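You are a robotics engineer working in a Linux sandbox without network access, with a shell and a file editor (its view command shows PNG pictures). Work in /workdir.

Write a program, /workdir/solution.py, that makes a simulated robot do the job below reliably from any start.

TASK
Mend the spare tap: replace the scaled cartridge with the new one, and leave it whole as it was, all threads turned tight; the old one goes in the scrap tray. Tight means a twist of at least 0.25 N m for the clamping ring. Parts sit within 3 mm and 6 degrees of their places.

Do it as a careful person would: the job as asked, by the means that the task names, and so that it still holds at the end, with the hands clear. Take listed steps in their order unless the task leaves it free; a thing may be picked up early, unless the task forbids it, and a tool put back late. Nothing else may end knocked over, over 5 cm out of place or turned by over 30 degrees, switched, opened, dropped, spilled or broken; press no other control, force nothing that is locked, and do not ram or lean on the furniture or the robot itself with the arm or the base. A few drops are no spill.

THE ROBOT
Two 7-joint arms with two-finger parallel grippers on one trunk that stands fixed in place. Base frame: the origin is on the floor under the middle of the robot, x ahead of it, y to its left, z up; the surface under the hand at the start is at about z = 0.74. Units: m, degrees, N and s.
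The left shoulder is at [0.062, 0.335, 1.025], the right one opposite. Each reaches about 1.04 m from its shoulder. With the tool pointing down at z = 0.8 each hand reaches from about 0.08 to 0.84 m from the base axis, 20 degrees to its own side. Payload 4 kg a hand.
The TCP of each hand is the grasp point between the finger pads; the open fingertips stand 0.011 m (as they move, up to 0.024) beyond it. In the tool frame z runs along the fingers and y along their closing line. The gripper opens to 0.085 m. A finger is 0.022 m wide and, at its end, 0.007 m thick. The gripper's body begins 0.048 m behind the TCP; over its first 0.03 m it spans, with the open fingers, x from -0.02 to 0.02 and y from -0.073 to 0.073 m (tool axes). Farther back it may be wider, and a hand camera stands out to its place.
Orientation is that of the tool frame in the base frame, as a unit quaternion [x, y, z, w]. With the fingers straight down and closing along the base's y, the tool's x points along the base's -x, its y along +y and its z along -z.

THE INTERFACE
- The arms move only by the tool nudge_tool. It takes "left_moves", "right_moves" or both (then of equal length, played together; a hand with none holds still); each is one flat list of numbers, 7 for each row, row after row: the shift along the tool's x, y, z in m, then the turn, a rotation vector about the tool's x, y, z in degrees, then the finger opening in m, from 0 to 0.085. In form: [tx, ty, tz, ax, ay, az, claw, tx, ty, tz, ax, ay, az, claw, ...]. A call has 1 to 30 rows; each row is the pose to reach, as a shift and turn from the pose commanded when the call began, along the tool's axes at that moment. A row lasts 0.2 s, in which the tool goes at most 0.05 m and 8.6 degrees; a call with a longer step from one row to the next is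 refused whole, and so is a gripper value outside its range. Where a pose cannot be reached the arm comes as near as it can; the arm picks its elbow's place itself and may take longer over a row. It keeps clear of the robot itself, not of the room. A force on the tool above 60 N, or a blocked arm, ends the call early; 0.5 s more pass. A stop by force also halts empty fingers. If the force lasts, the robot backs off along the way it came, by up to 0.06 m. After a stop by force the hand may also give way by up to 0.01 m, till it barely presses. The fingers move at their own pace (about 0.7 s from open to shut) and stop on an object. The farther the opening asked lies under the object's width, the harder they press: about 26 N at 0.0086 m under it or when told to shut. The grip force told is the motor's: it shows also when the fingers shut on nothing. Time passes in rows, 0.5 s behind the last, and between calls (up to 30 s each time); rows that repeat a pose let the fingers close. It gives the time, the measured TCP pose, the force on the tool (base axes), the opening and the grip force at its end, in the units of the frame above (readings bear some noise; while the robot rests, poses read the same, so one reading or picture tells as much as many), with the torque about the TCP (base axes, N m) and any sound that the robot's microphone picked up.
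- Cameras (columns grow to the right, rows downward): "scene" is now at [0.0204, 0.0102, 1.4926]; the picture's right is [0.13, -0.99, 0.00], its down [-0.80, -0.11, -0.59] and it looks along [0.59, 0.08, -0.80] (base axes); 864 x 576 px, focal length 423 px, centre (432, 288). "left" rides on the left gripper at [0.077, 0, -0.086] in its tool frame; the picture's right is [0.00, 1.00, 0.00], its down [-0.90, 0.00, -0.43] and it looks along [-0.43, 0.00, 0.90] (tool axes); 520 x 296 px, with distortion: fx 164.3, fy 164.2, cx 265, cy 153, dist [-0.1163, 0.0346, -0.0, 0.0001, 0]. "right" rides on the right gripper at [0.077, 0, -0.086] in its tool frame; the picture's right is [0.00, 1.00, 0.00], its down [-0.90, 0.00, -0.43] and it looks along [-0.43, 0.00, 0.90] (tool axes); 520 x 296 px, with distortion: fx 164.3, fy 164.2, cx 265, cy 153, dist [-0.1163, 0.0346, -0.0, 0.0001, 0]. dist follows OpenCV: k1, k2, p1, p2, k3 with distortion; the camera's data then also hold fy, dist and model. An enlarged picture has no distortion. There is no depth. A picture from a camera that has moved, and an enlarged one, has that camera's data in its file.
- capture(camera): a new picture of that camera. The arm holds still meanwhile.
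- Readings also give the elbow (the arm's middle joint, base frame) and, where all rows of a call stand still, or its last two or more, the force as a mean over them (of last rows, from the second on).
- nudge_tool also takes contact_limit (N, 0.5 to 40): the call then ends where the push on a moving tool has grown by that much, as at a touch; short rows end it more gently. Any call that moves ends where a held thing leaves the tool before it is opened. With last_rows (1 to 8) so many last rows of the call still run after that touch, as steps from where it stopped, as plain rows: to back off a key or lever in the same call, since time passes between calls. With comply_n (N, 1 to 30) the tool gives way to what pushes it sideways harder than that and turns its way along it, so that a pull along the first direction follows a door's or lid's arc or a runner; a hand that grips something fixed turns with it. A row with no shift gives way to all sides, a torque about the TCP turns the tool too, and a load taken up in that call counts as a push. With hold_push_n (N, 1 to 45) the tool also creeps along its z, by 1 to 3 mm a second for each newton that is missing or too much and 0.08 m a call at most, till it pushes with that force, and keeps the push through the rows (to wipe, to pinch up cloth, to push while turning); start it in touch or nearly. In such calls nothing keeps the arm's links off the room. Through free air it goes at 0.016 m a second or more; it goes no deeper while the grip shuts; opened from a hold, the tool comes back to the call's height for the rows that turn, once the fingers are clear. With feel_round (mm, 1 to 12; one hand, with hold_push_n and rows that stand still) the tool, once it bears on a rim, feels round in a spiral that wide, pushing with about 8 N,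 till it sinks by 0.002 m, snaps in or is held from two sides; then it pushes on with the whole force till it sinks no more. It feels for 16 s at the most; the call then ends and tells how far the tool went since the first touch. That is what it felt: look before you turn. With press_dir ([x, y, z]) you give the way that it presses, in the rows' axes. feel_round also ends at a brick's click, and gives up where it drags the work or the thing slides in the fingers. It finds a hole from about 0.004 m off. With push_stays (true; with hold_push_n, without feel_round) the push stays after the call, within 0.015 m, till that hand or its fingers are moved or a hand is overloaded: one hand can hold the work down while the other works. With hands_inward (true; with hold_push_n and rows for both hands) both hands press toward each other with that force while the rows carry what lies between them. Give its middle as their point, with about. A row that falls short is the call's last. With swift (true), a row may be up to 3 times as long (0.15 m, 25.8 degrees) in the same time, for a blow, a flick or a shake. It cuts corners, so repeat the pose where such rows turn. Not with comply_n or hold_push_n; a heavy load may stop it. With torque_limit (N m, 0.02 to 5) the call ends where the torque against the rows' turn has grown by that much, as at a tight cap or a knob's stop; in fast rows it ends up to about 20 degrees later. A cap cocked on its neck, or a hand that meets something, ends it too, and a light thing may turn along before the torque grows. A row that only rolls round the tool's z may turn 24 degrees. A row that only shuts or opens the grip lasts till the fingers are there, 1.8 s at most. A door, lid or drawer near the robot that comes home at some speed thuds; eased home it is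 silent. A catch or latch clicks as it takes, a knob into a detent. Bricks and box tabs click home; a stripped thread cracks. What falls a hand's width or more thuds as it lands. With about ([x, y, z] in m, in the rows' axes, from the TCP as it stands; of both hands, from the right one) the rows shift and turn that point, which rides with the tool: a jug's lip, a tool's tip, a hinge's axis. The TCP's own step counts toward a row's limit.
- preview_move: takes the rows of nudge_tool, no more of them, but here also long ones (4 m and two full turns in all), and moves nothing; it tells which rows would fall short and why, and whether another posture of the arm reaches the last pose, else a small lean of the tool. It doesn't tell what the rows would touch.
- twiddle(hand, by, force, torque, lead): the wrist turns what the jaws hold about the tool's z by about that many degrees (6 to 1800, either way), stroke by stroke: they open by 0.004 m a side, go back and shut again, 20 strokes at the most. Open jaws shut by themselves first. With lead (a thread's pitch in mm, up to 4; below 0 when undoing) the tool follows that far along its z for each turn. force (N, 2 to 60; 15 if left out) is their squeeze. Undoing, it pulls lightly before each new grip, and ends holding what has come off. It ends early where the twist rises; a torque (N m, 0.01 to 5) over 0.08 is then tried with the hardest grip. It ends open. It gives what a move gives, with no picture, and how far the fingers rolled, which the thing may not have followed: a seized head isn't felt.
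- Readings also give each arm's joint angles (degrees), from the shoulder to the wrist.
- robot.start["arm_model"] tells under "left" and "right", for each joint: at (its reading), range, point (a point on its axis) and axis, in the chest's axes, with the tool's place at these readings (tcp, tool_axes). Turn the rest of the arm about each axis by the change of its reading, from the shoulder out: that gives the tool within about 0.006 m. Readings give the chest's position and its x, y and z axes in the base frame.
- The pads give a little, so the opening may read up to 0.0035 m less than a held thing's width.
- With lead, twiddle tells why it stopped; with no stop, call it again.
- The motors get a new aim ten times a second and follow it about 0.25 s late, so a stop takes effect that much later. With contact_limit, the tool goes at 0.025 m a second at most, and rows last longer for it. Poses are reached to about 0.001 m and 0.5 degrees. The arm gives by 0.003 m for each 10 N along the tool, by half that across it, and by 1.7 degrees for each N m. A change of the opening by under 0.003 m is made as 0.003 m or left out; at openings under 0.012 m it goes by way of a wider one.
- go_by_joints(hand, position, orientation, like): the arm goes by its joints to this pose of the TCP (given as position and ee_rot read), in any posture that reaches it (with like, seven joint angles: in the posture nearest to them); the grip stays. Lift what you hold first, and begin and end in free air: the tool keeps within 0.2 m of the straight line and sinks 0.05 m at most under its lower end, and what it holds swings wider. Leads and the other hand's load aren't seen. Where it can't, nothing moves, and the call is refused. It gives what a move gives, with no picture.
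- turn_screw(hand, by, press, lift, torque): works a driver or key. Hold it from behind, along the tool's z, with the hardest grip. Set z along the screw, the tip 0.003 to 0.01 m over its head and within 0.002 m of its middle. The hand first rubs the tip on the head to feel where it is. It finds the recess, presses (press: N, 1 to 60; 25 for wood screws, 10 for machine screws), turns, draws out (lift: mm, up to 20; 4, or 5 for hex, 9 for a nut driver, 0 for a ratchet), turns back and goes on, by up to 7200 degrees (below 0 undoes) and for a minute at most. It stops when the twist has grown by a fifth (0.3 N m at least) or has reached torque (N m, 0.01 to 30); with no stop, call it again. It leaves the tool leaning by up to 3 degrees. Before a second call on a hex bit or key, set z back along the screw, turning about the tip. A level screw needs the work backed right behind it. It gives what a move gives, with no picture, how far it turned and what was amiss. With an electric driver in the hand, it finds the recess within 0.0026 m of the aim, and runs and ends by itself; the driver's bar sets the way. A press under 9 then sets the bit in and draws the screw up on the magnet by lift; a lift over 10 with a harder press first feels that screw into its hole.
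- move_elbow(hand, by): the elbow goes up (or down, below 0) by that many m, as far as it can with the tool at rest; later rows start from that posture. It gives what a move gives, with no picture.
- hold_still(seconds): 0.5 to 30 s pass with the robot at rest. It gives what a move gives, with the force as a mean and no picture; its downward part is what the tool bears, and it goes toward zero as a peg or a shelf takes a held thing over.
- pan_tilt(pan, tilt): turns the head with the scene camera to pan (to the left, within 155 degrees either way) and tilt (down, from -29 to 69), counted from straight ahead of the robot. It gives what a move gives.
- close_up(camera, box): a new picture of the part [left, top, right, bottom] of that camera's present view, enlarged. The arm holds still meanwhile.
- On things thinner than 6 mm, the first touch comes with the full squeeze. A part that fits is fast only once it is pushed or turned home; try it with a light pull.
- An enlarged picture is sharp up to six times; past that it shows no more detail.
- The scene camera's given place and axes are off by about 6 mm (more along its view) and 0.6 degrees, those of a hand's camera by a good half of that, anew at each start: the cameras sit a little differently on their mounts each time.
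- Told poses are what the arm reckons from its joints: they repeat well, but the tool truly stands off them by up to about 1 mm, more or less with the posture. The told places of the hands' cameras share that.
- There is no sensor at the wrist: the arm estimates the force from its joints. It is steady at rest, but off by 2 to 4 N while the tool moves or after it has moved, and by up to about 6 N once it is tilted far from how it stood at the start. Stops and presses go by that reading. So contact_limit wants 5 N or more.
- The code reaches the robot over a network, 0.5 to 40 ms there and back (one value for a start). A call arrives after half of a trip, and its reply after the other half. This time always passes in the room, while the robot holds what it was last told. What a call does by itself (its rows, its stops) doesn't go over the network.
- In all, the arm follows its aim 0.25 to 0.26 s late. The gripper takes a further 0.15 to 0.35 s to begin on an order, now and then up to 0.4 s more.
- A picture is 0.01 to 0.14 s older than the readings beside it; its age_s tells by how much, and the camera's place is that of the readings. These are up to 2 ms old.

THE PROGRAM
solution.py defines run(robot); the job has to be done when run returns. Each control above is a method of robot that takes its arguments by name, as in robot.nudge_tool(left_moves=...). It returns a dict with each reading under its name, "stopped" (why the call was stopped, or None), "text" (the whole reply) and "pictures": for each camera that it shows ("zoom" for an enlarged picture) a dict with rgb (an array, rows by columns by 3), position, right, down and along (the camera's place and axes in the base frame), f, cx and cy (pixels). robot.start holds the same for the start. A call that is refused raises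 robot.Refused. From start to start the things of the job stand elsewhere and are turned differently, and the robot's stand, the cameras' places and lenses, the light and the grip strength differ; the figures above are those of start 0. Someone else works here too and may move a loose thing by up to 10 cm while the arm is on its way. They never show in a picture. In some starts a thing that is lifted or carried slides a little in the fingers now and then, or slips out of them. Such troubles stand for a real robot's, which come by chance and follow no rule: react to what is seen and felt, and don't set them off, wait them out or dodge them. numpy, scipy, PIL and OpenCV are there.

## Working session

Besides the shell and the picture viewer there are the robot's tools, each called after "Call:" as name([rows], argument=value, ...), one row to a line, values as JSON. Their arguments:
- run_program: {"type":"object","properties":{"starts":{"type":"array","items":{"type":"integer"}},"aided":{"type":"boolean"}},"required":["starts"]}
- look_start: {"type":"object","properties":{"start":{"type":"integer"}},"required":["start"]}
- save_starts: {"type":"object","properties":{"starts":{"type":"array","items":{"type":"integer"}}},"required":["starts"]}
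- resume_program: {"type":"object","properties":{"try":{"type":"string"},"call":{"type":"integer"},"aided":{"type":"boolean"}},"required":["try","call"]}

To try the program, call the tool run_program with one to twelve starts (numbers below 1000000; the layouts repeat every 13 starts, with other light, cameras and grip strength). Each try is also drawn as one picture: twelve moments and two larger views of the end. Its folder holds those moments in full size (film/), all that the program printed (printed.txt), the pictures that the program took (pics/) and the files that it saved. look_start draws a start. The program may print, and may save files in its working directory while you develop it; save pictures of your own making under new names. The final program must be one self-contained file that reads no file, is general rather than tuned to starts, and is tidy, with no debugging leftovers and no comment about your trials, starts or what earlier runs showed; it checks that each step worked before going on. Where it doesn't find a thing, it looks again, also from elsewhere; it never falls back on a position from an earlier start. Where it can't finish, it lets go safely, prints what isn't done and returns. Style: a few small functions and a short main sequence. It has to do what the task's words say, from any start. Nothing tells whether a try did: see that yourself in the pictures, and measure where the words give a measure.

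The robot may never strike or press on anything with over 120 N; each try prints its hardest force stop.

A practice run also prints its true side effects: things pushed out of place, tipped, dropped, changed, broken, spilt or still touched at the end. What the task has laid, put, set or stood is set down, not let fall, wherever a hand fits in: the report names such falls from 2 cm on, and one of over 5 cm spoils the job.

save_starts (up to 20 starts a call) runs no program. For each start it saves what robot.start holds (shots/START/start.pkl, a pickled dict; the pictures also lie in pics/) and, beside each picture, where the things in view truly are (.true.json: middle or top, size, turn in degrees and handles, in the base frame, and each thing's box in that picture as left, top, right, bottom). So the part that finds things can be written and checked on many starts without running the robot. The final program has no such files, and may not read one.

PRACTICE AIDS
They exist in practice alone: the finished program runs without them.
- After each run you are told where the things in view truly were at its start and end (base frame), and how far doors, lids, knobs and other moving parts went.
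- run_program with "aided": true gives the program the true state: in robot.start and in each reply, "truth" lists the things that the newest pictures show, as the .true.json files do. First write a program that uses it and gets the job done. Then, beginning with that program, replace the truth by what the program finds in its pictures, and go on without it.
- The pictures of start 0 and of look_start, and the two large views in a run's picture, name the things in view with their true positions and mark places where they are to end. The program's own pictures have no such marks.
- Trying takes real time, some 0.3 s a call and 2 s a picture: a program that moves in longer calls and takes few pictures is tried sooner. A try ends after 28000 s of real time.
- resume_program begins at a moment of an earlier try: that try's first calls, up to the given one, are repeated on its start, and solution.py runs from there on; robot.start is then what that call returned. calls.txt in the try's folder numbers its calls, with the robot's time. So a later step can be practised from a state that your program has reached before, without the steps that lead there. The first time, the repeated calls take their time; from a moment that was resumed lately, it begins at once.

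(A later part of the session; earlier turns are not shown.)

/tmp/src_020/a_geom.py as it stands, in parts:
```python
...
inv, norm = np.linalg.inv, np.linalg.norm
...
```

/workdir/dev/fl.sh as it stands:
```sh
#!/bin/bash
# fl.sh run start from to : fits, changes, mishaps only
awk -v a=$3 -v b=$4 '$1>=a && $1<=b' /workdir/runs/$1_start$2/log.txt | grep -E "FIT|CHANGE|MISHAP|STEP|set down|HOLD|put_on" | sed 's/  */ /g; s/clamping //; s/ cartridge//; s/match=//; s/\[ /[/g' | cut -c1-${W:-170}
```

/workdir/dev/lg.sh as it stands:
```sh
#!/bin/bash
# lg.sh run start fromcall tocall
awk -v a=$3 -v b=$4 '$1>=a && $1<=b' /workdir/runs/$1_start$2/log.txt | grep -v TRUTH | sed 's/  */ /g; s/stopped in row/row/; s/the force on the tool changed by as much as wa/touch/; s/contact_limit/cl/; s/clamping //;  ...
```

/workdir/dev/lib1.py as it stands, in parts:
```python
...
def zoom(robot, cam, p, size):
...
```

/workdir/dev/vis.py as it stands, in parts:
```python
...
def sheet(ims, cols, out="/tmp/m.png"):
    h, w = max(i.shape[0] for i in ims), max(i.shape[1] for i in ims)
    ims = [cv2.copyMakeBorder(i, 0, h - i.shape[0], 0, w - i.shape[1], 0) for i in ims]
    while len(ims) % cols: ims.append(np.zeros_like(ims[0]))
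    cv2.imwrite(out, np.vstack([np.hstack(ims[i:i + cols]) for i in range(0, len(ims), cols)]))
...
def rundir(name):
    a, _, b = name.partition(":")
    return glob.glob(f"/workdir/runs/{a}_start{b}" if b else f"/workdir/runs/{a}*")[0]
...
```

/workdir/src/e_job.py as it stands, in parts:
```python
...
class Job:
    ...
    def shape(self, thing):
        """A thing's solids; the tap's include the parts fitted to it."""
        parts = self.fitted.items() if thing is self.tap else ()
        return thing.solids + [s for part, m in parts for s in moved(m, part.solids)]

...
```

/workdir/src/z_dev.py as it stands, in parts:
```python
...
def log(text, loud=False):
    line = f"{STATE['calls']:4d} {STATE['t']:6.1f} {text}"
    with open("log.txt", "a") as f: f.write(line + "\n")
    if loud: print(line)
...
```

View /tmp/c.png

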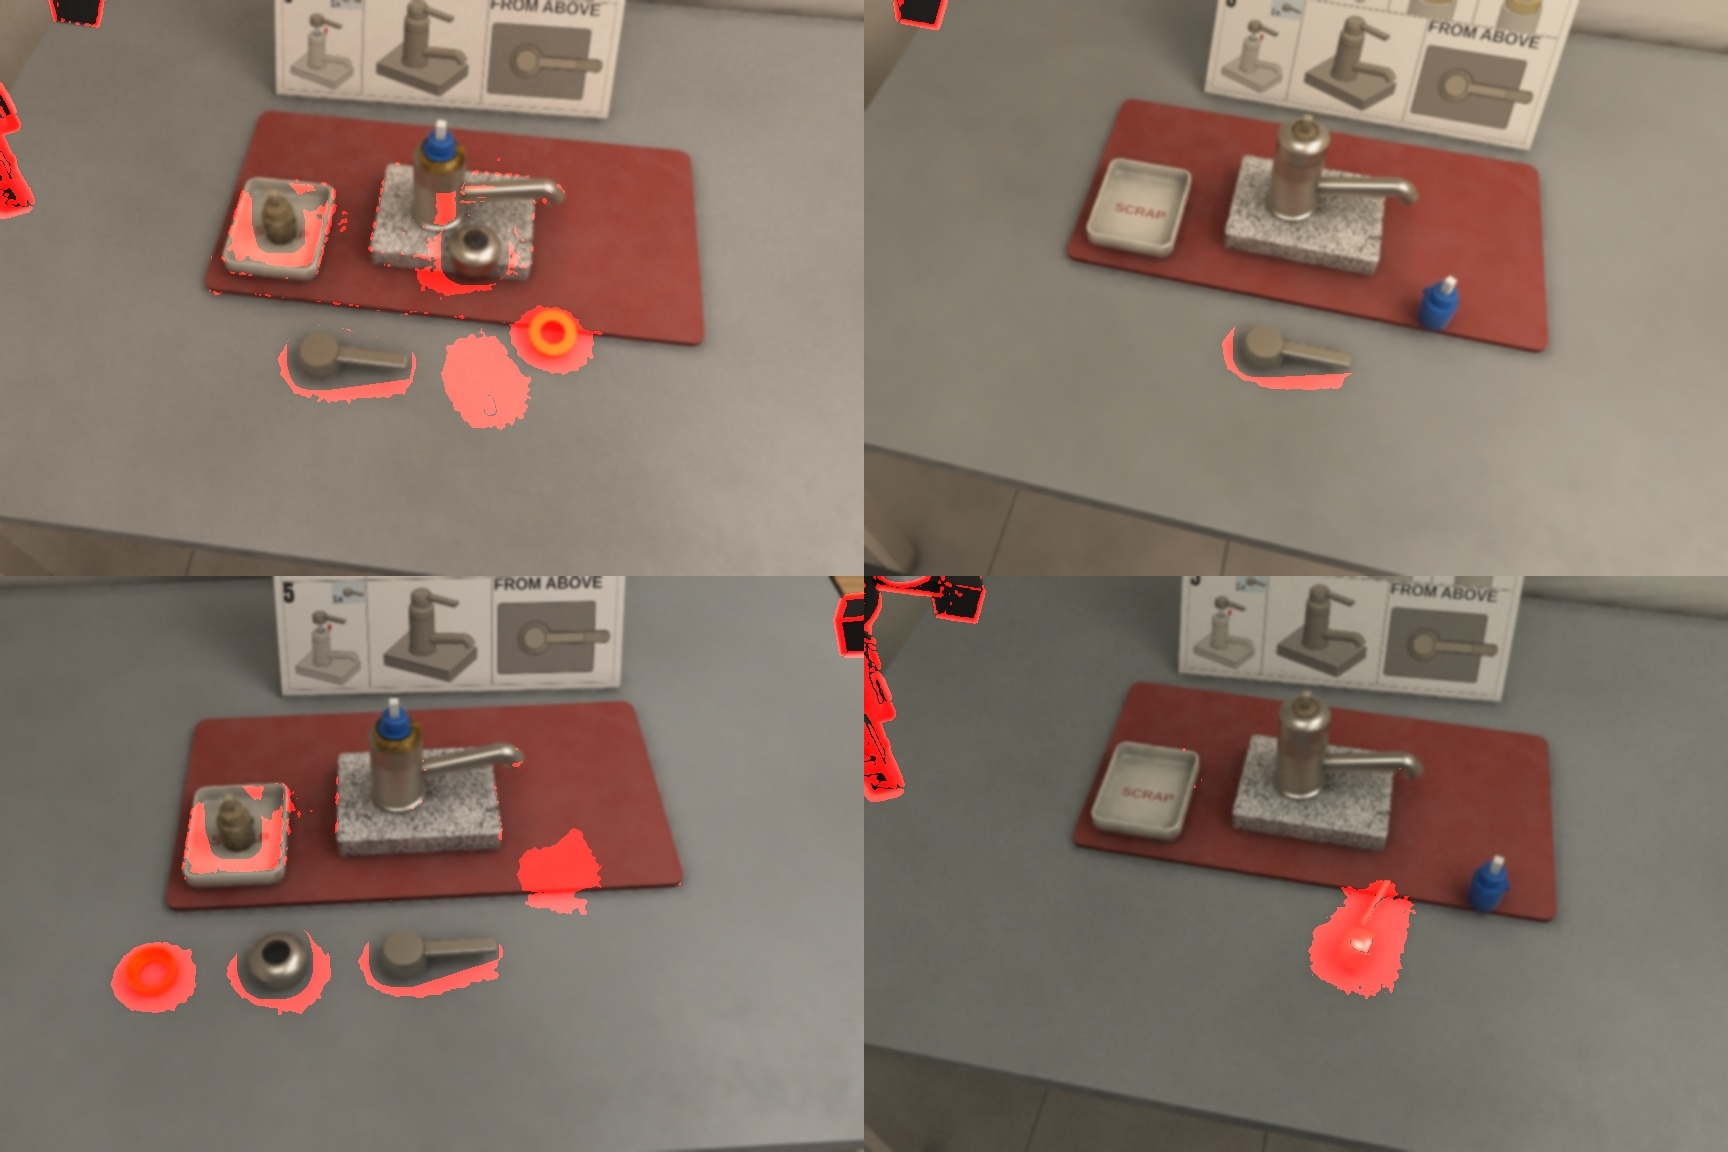

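View /tmp/m.png

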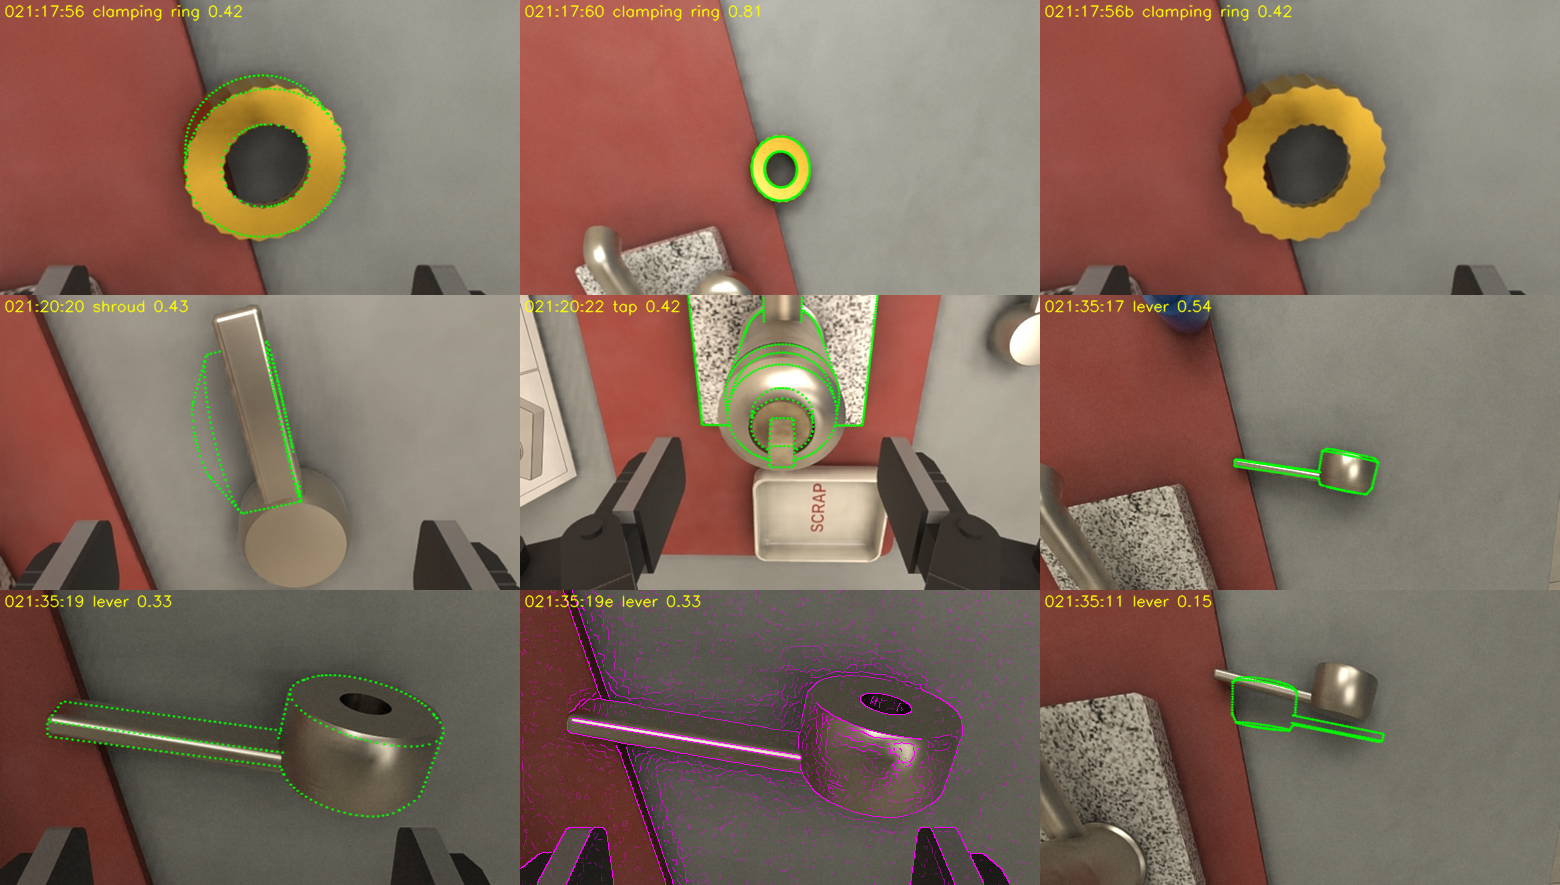

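```bash
cd /workdir/dev; ./fl.sh 021 33 43 60; echo ...; ./fl.sh 021 33 119 140;  echo ...; W=190 ./lg.sh 021 33 160 222 | grep -v CHANGE
```

```text
 43 76.0 MISHAP INJECTED drop of the shroud
 45 80.8 CHANGE [0.4319 -0.048 0.7552] 0.47
 45 80.8 CHANGE [0.4192 -0.0042 0.7552] 0.30
 45 80.8 CHANGE [0.4465 0.0442 0.7552] 0.29
 48 85.4 FIT 12 shroud 0.35 col=1.00 p=[0.4617 0.0209 0.7672] h=-177.4 tilt=180.0 TRUE [0.643, 0.01, 0.879] yaw 1.0 tilt 0 err=[-181.3 10.9 -125.3]
 48 85.4 FIT 13 shroud 0.35 col=1.00 p=[0.4619 0.0209 0.7673] h=-177.3 tilt=177.1 TRUE [0.643, 0.01, 0.879] yaw 1.0 tilt 0 err=[-181.3 11.4 -124.8]
 51 89.6 FIT 14 shroud 0.24 col=1.00 p=[0.4542 -0.003 0.7666] h=-144.5 tilt=90.0 TRUE [0.643, 0.01, 0.879] yaw 1.0 tilt 0 err=[-181. -7.5 -112.4]
 51 89.6 FIT 15 shroud 0.29 col=1.00 p=[0.4527 -0.0012 0.7664] h=35.1 tilt=94.2 TRUE [0.643, 0.01, 0.879] yaw 1.0 tilt 0 err=[-182.5 -5.8 -113.3]
 54 93.8 FIT 16 shroud 0.21 col=1.00 p=[0.427 -0.0158 0.7666] h=-169.5 tilt=90.0 TRUE [0.643, 0.01, 0.879] yaw 1.0 tilt 0 err=[-203.9 -24.1 -112.4]
 54 93.8 FIT 17 shroud 0.24 col=1.00 p=[0.4278 -0.022 0.7659] h=167.1 tilt=89.4 TRUE [0.643, 0.01, 0.879] yaw 1.0 tilt 0 err=[-202.9 -30.6 -113. ]
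 57 96.8 FIT 18 shroud 0.24 col=1.00 p=[0.4489 -0.0349 0.7666] h=-179.6 tilt=90.0 TRUE [0.643, 0.01, 0.879] yaw 1.0 tilt 0 err=[-180.6 -44.8 -112.4]
 57 96.8 FIT 19 shroud 0.42 col=1.00 p=[0.4516 -0.0327 0.7666] h=3.9 tilt=92.5 TRUE [0.643, 0.01, 0.879] yaw 1.0 tilt 0 err=[-178.2 -42.7 -112.8]
...
 119 213.9 MISHAP INJECTED drop of the ring
 121 218.7 CHANGE [0.4821 0.0688 0.7552] 0.99
 121 218.7 CHANGE [0.4379 0.0801 0.7552] 0.71
 121 218.7 CHANGE [0.5146 0.0373 0.7552] 0.56
 121 218.7 CHANGE [0.4319 -0.048 0.7552] 0.50
 121 218.7 CHANGE [0.4192 -0.0042 0.7552] 0.38
 121 218.7 CHANGE [0.4506 0.0363 0.7552] 0.36
 121 218.7 CHANGE [0.5177 0.0973 0.7552] 0.35
 121 218.7 CHANGE [0.4133 0.1197 0.7552] 0.33
 121 218.7 CHANGE [0.4366 0.1641 0.7552] 0.25
 124 223.5 FIT 35 ring 0.79 col=0.72 p=[0.4955 0.0682 0.7402] h=2.1 tilt=0.0 TRUE [0.495, 0.068, 0.747] yaw -36.0 tilt 180 err=[0.5 0.2 0.7]
 124 223.5 FIT 36 ring 0.84 col=0.72 p=[0.4952 0.0687 0.742 ] h=1.0 tilt=3.4 TRUE [0.495, 0.068, 0.747] yaw -36.0 tilt 180 err=[0.4 0.3 2.5]
 127 228.2 FIT 37 ring 0.59 col=0.70 p=[0.4953 0.0678 0.7552] h=179.2 tilt=180.0 TRUE [0.495, 0.068, 0.747] yaw -36.0 tilt 180 err=[0.3 -0.2 0.7]
 127 228.2 FIT 38 ring 0.59 col=0.71 p=[0.4953 0.0676 0.7556] h=179.9 tilt=179.6 TRUE [0.495, 0.068, 0.747] yaw -36.0 tilt 180 err=[0.3 -0.4 1.1]
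 127 228.2 STEP scrap scaled real 249
 130 233.6 FIT 39 tap 0.61 col=0.61 p=[0.6428 0.0102 0.7482] h=-89.7 tilt=0.0 TRUE [0.643, -0.024, 0.812] yaw 0.0 tilt 0 err=[-0. 1.2 0.2]
 136 243.1 FIT 40 scrap tray 0.45 col=0.97 p=[0.607 0.18 0.7482] h=-89.2 tilt=0.0 TRUE [0.608, 0.18, 0.76] yaw -90.0 tilt 0 err=[-1. 0. 0.2]
 138 247.1 set down scaled high -0.0001
...
 160 291.3 r p=[0.4942 0.0492 0.8355] h=-168.9 tilt=19.1 err=[ -7.5 -18.5 30.7] F=[0.4, -1.5, 0.4] Tz=0.06 w=0.0684 wr=175 q56=-83,115 ['right hand out of reach, approached as far as the arm
 161 292.1 r p=[0.4942 0.0493 0.836 ] h=-168.9 tilt=19.1 err=[0. 0. 0.] F=[1.5, -1.9, 0.6] Tz=0.06 w=0.0684 wr=175 q56=-83,115 {'elbow': 1} ['right hand out of reach, approached as far as th
 162 292.8 r p=[0.4944 0.0492 0.8341] h=-168.9 tilt=19.1 err=[ -7.3 -18.5 29.3] F=[0.0, -1.5, 1.1] Tz=-0.01 w=0.068 wr=175 q56=-86,117 ['right hand out of reach, approached as far as the arm
 164 293.9 FIT 47 ring match=0.61 col=0.76 p=[0.4956 0.068 0.7552] h=179.5 tilt=180.0 TRUE [0.495, 0.068, 0.747] yaw -36.0 tilt 180 err=[ 0.6 -0. 0.7]
 164 293.9 FIT 48 ring match=0.65 col=0.76 p=[0.4953 0.0678 0.7563] h=179.7 tilt=179.1 TRUE [0.495, 0.068, 0.747] yaw -36.0 tilt 180 err=[ 0.4 -0.2 1.8]
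 165 295.0 r p=[0.4948 0.0493 0.8333] h=-169.4 tilt=19.1 err=[ -7.2 -18.6 43.5] F=[0.5, -0.7, 2.1] Tz=0.1 w=0.0684 wr=175 q56=-86,117 ['right hand out of reach, approached as far as the arm 
 166 295.9 r p=[0.4937 0.0493 0.8285] h=-169.9 tilt=19.0 err=[ -8.3 -18.6 63.7] F=[0.9, -0.7, 3.1] Tz=0.08 w=0.0684 wr=175 q56=-88,117 {'cl': 8} ['right hand out of reach, approached as far 
 167 297.7 r p=[0.4937 0.0488 0.8287] h=-169.9 tilt=19.0 err= F=[1.6, 0.5, 2.0] Tz=0.09 w=0.0 wr=175 q56=-88,117 
 168 298.8 r p=[0.4936 0.0488 0.8287] h=-169.9 tilt=19.0 err= F=[1.8, 0.5, 2.0] Tz=0.09 w=0.0202 wr=175 q56=-88,117 
 169 299.7 r p=[0.4927 0.0475 0.8509] h=-169.4 tilt=18.8 err=[ -0.9 -1.3 -22.8] F=[-1.2, 0.2, -0.2] Tz=-0.06 w=0.0202 wr=175 q56=-85,118 ['right hand out of reach, approached as far as the a
 169 299.7 MISHAP the fingers missed the ring
 170 306.4 r p=[ 0.3642 -0.3158 1.0871] h=51.8 tilt=0.4 err=[ 4.2 14.2 2.1] F=[0.0, 2.2, 2.3] Tz=-0.14 w=0.0202 wr=-47 q56=3,82 
 171 307.3 r p=[ 0.359 -0.3284 1.087 ] h=59.7 tilt=0.2 err=[-1. 1.6 2. ] F=[1.2, 2.0, 1.0] Tz=-0.03 w=0.0202 wr=-53 q56=5,81 
 173 310.8 l p=[0.4846 0.1472 0.9697] h=-91.8 tilt=0.3 err=[ 0.1 1.2 -0.5] F=[-1.6, -0.8, 1.9] Tz=0.01 w=0.0288 wr=85 q56=-18,69 
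 175 311.8 FIT 49 ring match=0.88 col=0.72 p=[0.4949 0.0689 0.7402] h=0.1 tilt=0.0 TRUE [0.495, 0.068, 0.747] yaw -36.0 tilt 180 err=[-0.1 0.9 0.7]
 175 311.8 FIT 50 ring match=0.90 col=0.72 p=[0.4952 0.0688 0.7418] h=-0.6 tilt=1.5 TRUE [0.495, 0.068, 0.747] yaw -36.0 tilt 180 err=[0. 0.9 2.3]
 176 315.1 l p=[0.4954 0.0762 0.8175] h=-91.0 tilt=0.3 err=[ 0.4 0. -0.2] F=[0.2, -0.7, 1.5] Tz=-0.1 w=0.0288 wr=84 q56=-28,51 
 177 316.6 l p=[0.4959 0.0759 0.8174] h=-91.0 tilt=0.3 err=[0. 0. 0.] F=[1.3, -0.7, 0.5] Tz=-0.1 w=0.0288 wr=70 q56=-11,47 {'elbow': 1} ['left hand out of reach, approached as far as the arm
 179 317.6 FIT 51 ring match=0.58 col=0.71 p=[0.4954 0.0676 0.7552] h=179.4 tilt=180.0 TRUE [0.495, 0.068, 0.747] yaw -36.0 tilt 180 err=[ 0.4 -0.4 0.7]
 179 317.6 FIT 52 ring match=0.59 col=0.71 p=[0.4954 0.0674 0.7557] h=179.2 tilt=179.6 TRUE [0.495, 0.068, 0.747] yaw -36.0 tilt 180 err=[ 0.4 -0.5 1.2]
 180 325.4 l p=[0.3606 0.3299 1.086 ] h=-60.1 tilt=0.3 err=[ 0.6 -0.1 1. ] F=[0.6, -1.5, 0.9] Tz=-0.06 w=0.0288 wr=60 q56=1,81 
 181 331.6 r p=[0.5 0.0684 0.8052] h=179.7 tilt=20.2 err=[-1.8 0.8 0.4] F=[-1.3, -1.1, 2.0] Tz=0.0 w=0.0684 wr=-154 q56=-28,89 
 183 332.7 FIT 53 ring match=0.57 col=0.76 p=[0.4947 0.0681 0.7552] h=178.8 tilt=180.0 TRUE [0.495, 0.068, 0.747] yaw -36.0 tilt 180 err=[-0.3 0.1 0.7]
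 183 332.7 FIT 54 ring match=0.61 col=0.76 p=[0.4947 0.0681 0.7547] h=179.2 tilt=176.1 TRUE [0.495, 0.068, 0.747] yaw -36.0 tilt 180 err=[0.2 0.1 0.2]
 184 333.7 r p=[0.5007 0.0684 0.7904] h=178.9 tilt=20.0 err=[-0.4 0.5 0.6] F=[-0.2, 1.4, 2.1] Tz=-0.06 w=0.0684 wr=-154 q56=-28,87 
 185 335.7 r p=[0.5017 0.0677 0.7643] h=178.7 tilt=20.0 err=[ 0.6 -0.2 -0.5] F=[-0.2, -0.6, 1.5] Tz=0.02 w=0.0684 wr=-154 q56=-28,85 {'cl': 8} 
 186 337.4 r p=[0.5017 0.0677 0.7642] h=178.8 tilt=20.0 err= F=[-0.2, -0.5, 1.9] Tz=0.02 w=0.0479 wr=-154 q56=-28,85 
 187 341.3 r p=[0.4566 0.2433 0.7948] h=88.2 tilt=20.0 err=[-0.4 -0.1 0.4] F=[0.0, 0.2, 0.2] Tz=0.11 w=0.0479 wr=-71 q56=-54,53 
 188 342.7 r p=[0.4568 0.2434 0.7954] h=88.2 tilt=20.0 err=[0. 0. 0.] F=[-0.5, -0.1, 1.6] Tz=-0.1 w=0.0479 wr=-63 q56=-39,47 {'elbow': 1} ['right hand out of reach, approached as far as the 
 189 345.3 r p=[0.4572 0.243 0.7651] h=87.8 tilt=20.4 err=[ 0.2 -0.4 8.9] F=[1.2, -0.6, 2.2] Tz=0.21 w=0.0479 wr=-64 q56=-40,43 {'cl': 6} ['row 10 (right hand): touchs asked; the commanded']
 189 345.3 set down ring high 0.0009
 190 346.5 r p=[0.4564 0.243 0.7646] h=87.8 tilt=20.4 err= F=[1.6, 0.4, 1.1] Tz=0.1 w=0.068 wr=-64 q56=-40,43 
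 191 348.1 r p=[0.4571 0.2431 0.8107] h=87.8 tilt=20.4 err=[0.7 0.1 1.1] F=[1.6, 1.0, -0.2] Tz=0.02 w=0.068 wr=-61 q56=-37,48 
 192 355.6 r p=[ 0.362 -0.3295 1.0848] h=60.3 tilt=0.4 err=[ 2. 0.5 -0.2] F=[0.9, 1.3, -0.1] Tz=0.07 w=0.068 wr=-58 q56=2,81 
 193 360.2 l p=[0.4565 0.2399 0.8046] h=-92.3 tilt=30.0 err=[-0.6 0.1 -0.3] F=[-0.9, -1.1, 1.8] Tz=0.05 w=0.068 wr=46 q56=22,51 
 195 361.2 FIT 55 ring match=0.82 col=0.82 p=[0.4576 0.2487 0.7553] h=86.5 tilt=179.7 
 195 361.2 FIT 56 ring match=0.83 col=0.82 p=[0.4575 0.2483 0.7557] h=86.3 tilt=179.8 
 196 362.3 l p=[0.457 0.2391 0.7894] h=-93.2 tilt=30.4 err=[ 0.1 0.6 -0.7] F=[-1.8, -0.2, 2.3] Tz=-0.04 w=0.068 wr=45 q56=23,48 
 197 364.3 l p=[0.4569 0.2375 0.7652] h=-94.1 tilt=29.8 err=[-0. -1. 0.1] F=[-1.6, 0.9, 2.8] Tz=0.05 w=0.068 wr=44 q56=23,45 {'cl': 8} 
 198 365.9 l p=[0.4569 0.2377 0.7652] h=-94.1 tilt=29.8 err= F=[-1.7, 0.6, 2.5] Tz=0.04 w=0.0479 wr=44 q56=23,45 
 199 368.2 l p=[0.462 0.2408 0.7952] h=-64.3 tilt=29.5 err=[-0.1 0.2 0.1] F=[-1.1, -1.1, 0.0] Tz=0.03 w=0.0479 wr=38 q56=8,64 
 200 370.8 l p=[0.462 0.2402 0.7656] h=-64.4 tilt=29.6 err=[-0.1 -0.4 8.5] F=[-1.2, -1.3, 2.3] Tz=0.0 w=0.0479 wr=36 q56=8,60 {'cl': 6} ['row 10 (left hand): touchs asked; the commanded ']
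 200 370.8 set down ring high 0.0005
 201 371.9 l p=[0.4619 0.2402 0.7656] h=-64.4 tilt=29.6 err= F=[-1.1, -0.9, 1.4] Tz=0.0 w=0.068 wr=36 q56=8,60 
 202 372.9 l p=[0.4619 0.2408 0.8104] h=-64.4 tilt=29.3 err=[ 0. 0.6 -0.2] F=[-2.3, -0.7, -0.5] Tz=-0.19 w=0.068 wr=37 q56=8,65 
 203 376.9 l p=[0.3599 0.3295 1.0852] h=-60.3 tilt=0.3 err=[-0.1 -0.5 0.2] F=[-0.5, -0.3, -0.2] Tz=-0.08 w=0.068 wr=60 q56=1,81 
 205 379.6 l p=[0.4217 0.3141 0.9697] h=-73.2 tilt=0.3 err=[ 0.6 -0.1 -0.5] F=[-0.7, -1.5, 2.0] Tz=-0.01 w=0.068 wr=77 q56=-5,60 
 207 380.7 FIT 57 ring match=0.90 col=0.72 p=[0.4562 0.2513 0.7402] h=-0.6 tilt=0.0 TRUE [0.457, 0.251, 0.747] yaw -97.0 tilt 180 err=[-0.8 0.3 0.7]
 207 380.7 FIT 58 ring match=0.91 col=0.72 p=[0.4564 0.2514 0.7414] h=-1.4 tilt=1.5 TRUE [0.457, 0.251, 0.747] yaw -97.0 tilt 180 err=[-0.7 0.3 1.9]
 208 383.9 l p=[0.4531 0.2579 0.8177] h=-71.0 tilt=0.2 err=[-0.7 -0.4 0. ] F=[-0.6, -0.1, 0.3] Tz=-0.02 w=0.068 wr=74 q56=-14,36 
 210 384.9 FIT 59 ring match=0.60 col=0.72 p=[0.4569 0.2508 0.7552] h=180.0 tilt=180.0 TRUE [0.457, 0.251, 0.747] yaw -97.0 tilt 180 err=[-0.1 -0.2 0.7]
 210 384.9 FIT 60 ring match=0.63 col=0.72 p=[0.457 0.2506 0.7558] h=178.4 tilt=179.8 TRUE [0.457, 0.251, 0.747] yaw -97.0 tilt 180 err=[ 0. -0.4 1.3]
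 211 387.8 l p=[0.4564 0.2408 0.8042] h=-90.2 tilt=30.0 err=[-0.5 0.2 -0.7] F=[-3.0, 0.4, 1.5] Tz=-0.14 w=0.068 wr=57 q56=9,50 
 212 389.3 l p=[0.4564 0.2409 0.8043] h=-90.2 tilt=30.0 err=[0. 0. 0.] F=[-2.0, 0.1, -0.6] Tz=-0.04 w=0.068 wr=42 q56=25,53 {'elbow': 1} ['left hand out of reach, approached as far as the ar
 214 390.4 FIT 61 ring match=0.82 col=0.79 p=[0.4573 0.2507 0.7552] h=179.2 tilt=180.0 TRUE [0.457, 0.251, 0.747] yaw -97.0 tilt 180 err=[ 0.3 -0.3 0.7]
 214 390.4 FIT 62 ring match=0.82 col=0.77 p=[0.4573 0.2499 0.7558] h=179.3 tilt=179.7 TRUE [0.457, 0.251, 0.747] yaw -97.0 tilt 180 err=[ 0.3 -1.1 1.3]
 215 391.4 l p=[0.4572 0.2403 0.79 ] h=-91.0 tilt=30.0 err=[ 0.1 -0.1 0.1] F=[-2.2, 0.8, 2.1] Tz=-0.04 w=0.068 wr=41 q56=26,51 
 216 393.4 l p=[0.4578 0.2402 0.7652] h=-91.1 tilt=30.0 err=[ 0.7 -0.2 0.3] F=[-2.8, 0.8, 2.7] Tz=-0.06 w=0.068 wr=40 q56=26,48 {'cl': 8} 
 217 395.2 l p=[0.4577 0.2401 0.7653] h=-90.6 tilt=29.9 err= F=[-2.7, 0.8, 2.0] Tz=-0.15 w=0.0475 wr=40 q56=26,48 
 218 397.6 l p=[0.4629 0.2408 0.7953] h=-60.0 tilt=29.8 err=[ 0.4 -0.5 -0. ] F=[-2.1, -0.7, 1.1] Tz=-0.09 w=0.0475 wr=31 q56=11,66 
 219 400.2 l p=[0.4621 0.2422 0.7653] h=-60.0 tilt=29.9 err=[-0.4 0.9 8. ] F=[-1.9, 0.7, 2.1] Tz=-0.03 w=0.0475 wr=30 q56=11,63 {'cl': 6} ['row 10 (left hand): touchs asked; the commanded ']
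 219 400.2 set down ring high -0.0000
 220 401.3 l p=[0.462 0.2422 0.7652] h=-60.0 tilt=29.9 err= F=[-2.0, 0.6, 1.6] Tz=-0.03 w=0.0677 wr=30 q56=11,63 
 221 402.3 l p=[0.4619 0.2418 0.8099] h=-60.1 tilt=29.7 err=[-0.1 -0.4 -0.3] F=[-1.1, -0.8, -0.3] Tz=0.03 w=0.0677 wr=31 q56=11,68 
 222 406.3 l p=[0.36 0.3279 1.0855] h=-59.6 tilt=0.5 err=[-0. -2.1 0.5] F=[-1.5, -1.4, 0.0] Tz=-0.14 w=0.0677 wr=58 q56=1,81 
 222 406.3 END real 406
```

```bash
cd /workdir/dev; cat > ch.py <<'E'
from vis import *
def slope(im): return np.hypot(*(np.linalg.norm(cv2.Sobel(im, -1, *d), axis=2) for d in ((1, 0), (0, 1))))
ims=[]
for a in sys.argv[1:]:
    r,s,k=a.split(":"); run=rundir(f"{r}:{s}")
    fs=[f for f in sorted(glob.glob(run+"/pics/*zoom.png")) if cv2.imread(f).shape[1]>600]
    A,B=(cv2.imread(f) for f in (fs[0],fs[int(k)]))
    before,now=(np.log(cv2.GaussianBlur(i.astype(np.float32),(0,0),1.5)+20) for i in (A,B))
    c=np.minimum(slope(now),slope(now-before))
    print(a,len(fs),np.percentile(c,[50,90,99]))
    im=B.copy(); im[c>0.15]=(0,255,255); im[c>0.25]=(0,0,255)
    ims.append(im[60:460,100:760])
sheet(ims,3,"/tmp/c.png")
E
python3 ch.py 021:17:-1 021:17:2 021:17:5 021:20:-1 021:33:-1 021:35:-1
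```

```text
021:17:-1 7 [0.0372 0.1085 0.8585]
021:17:2 7 [0.0357 0.0757 0.3537]
021:17:5 7 [0.0377 0.1142 0.9832]
021:20:-1 3 [0.015  0.034  0.3105]
021:33:-1 6 [0.0248 0.0789 0.9103]
021:35:-1 3 [0.0425 0.0938 0.5604]
```

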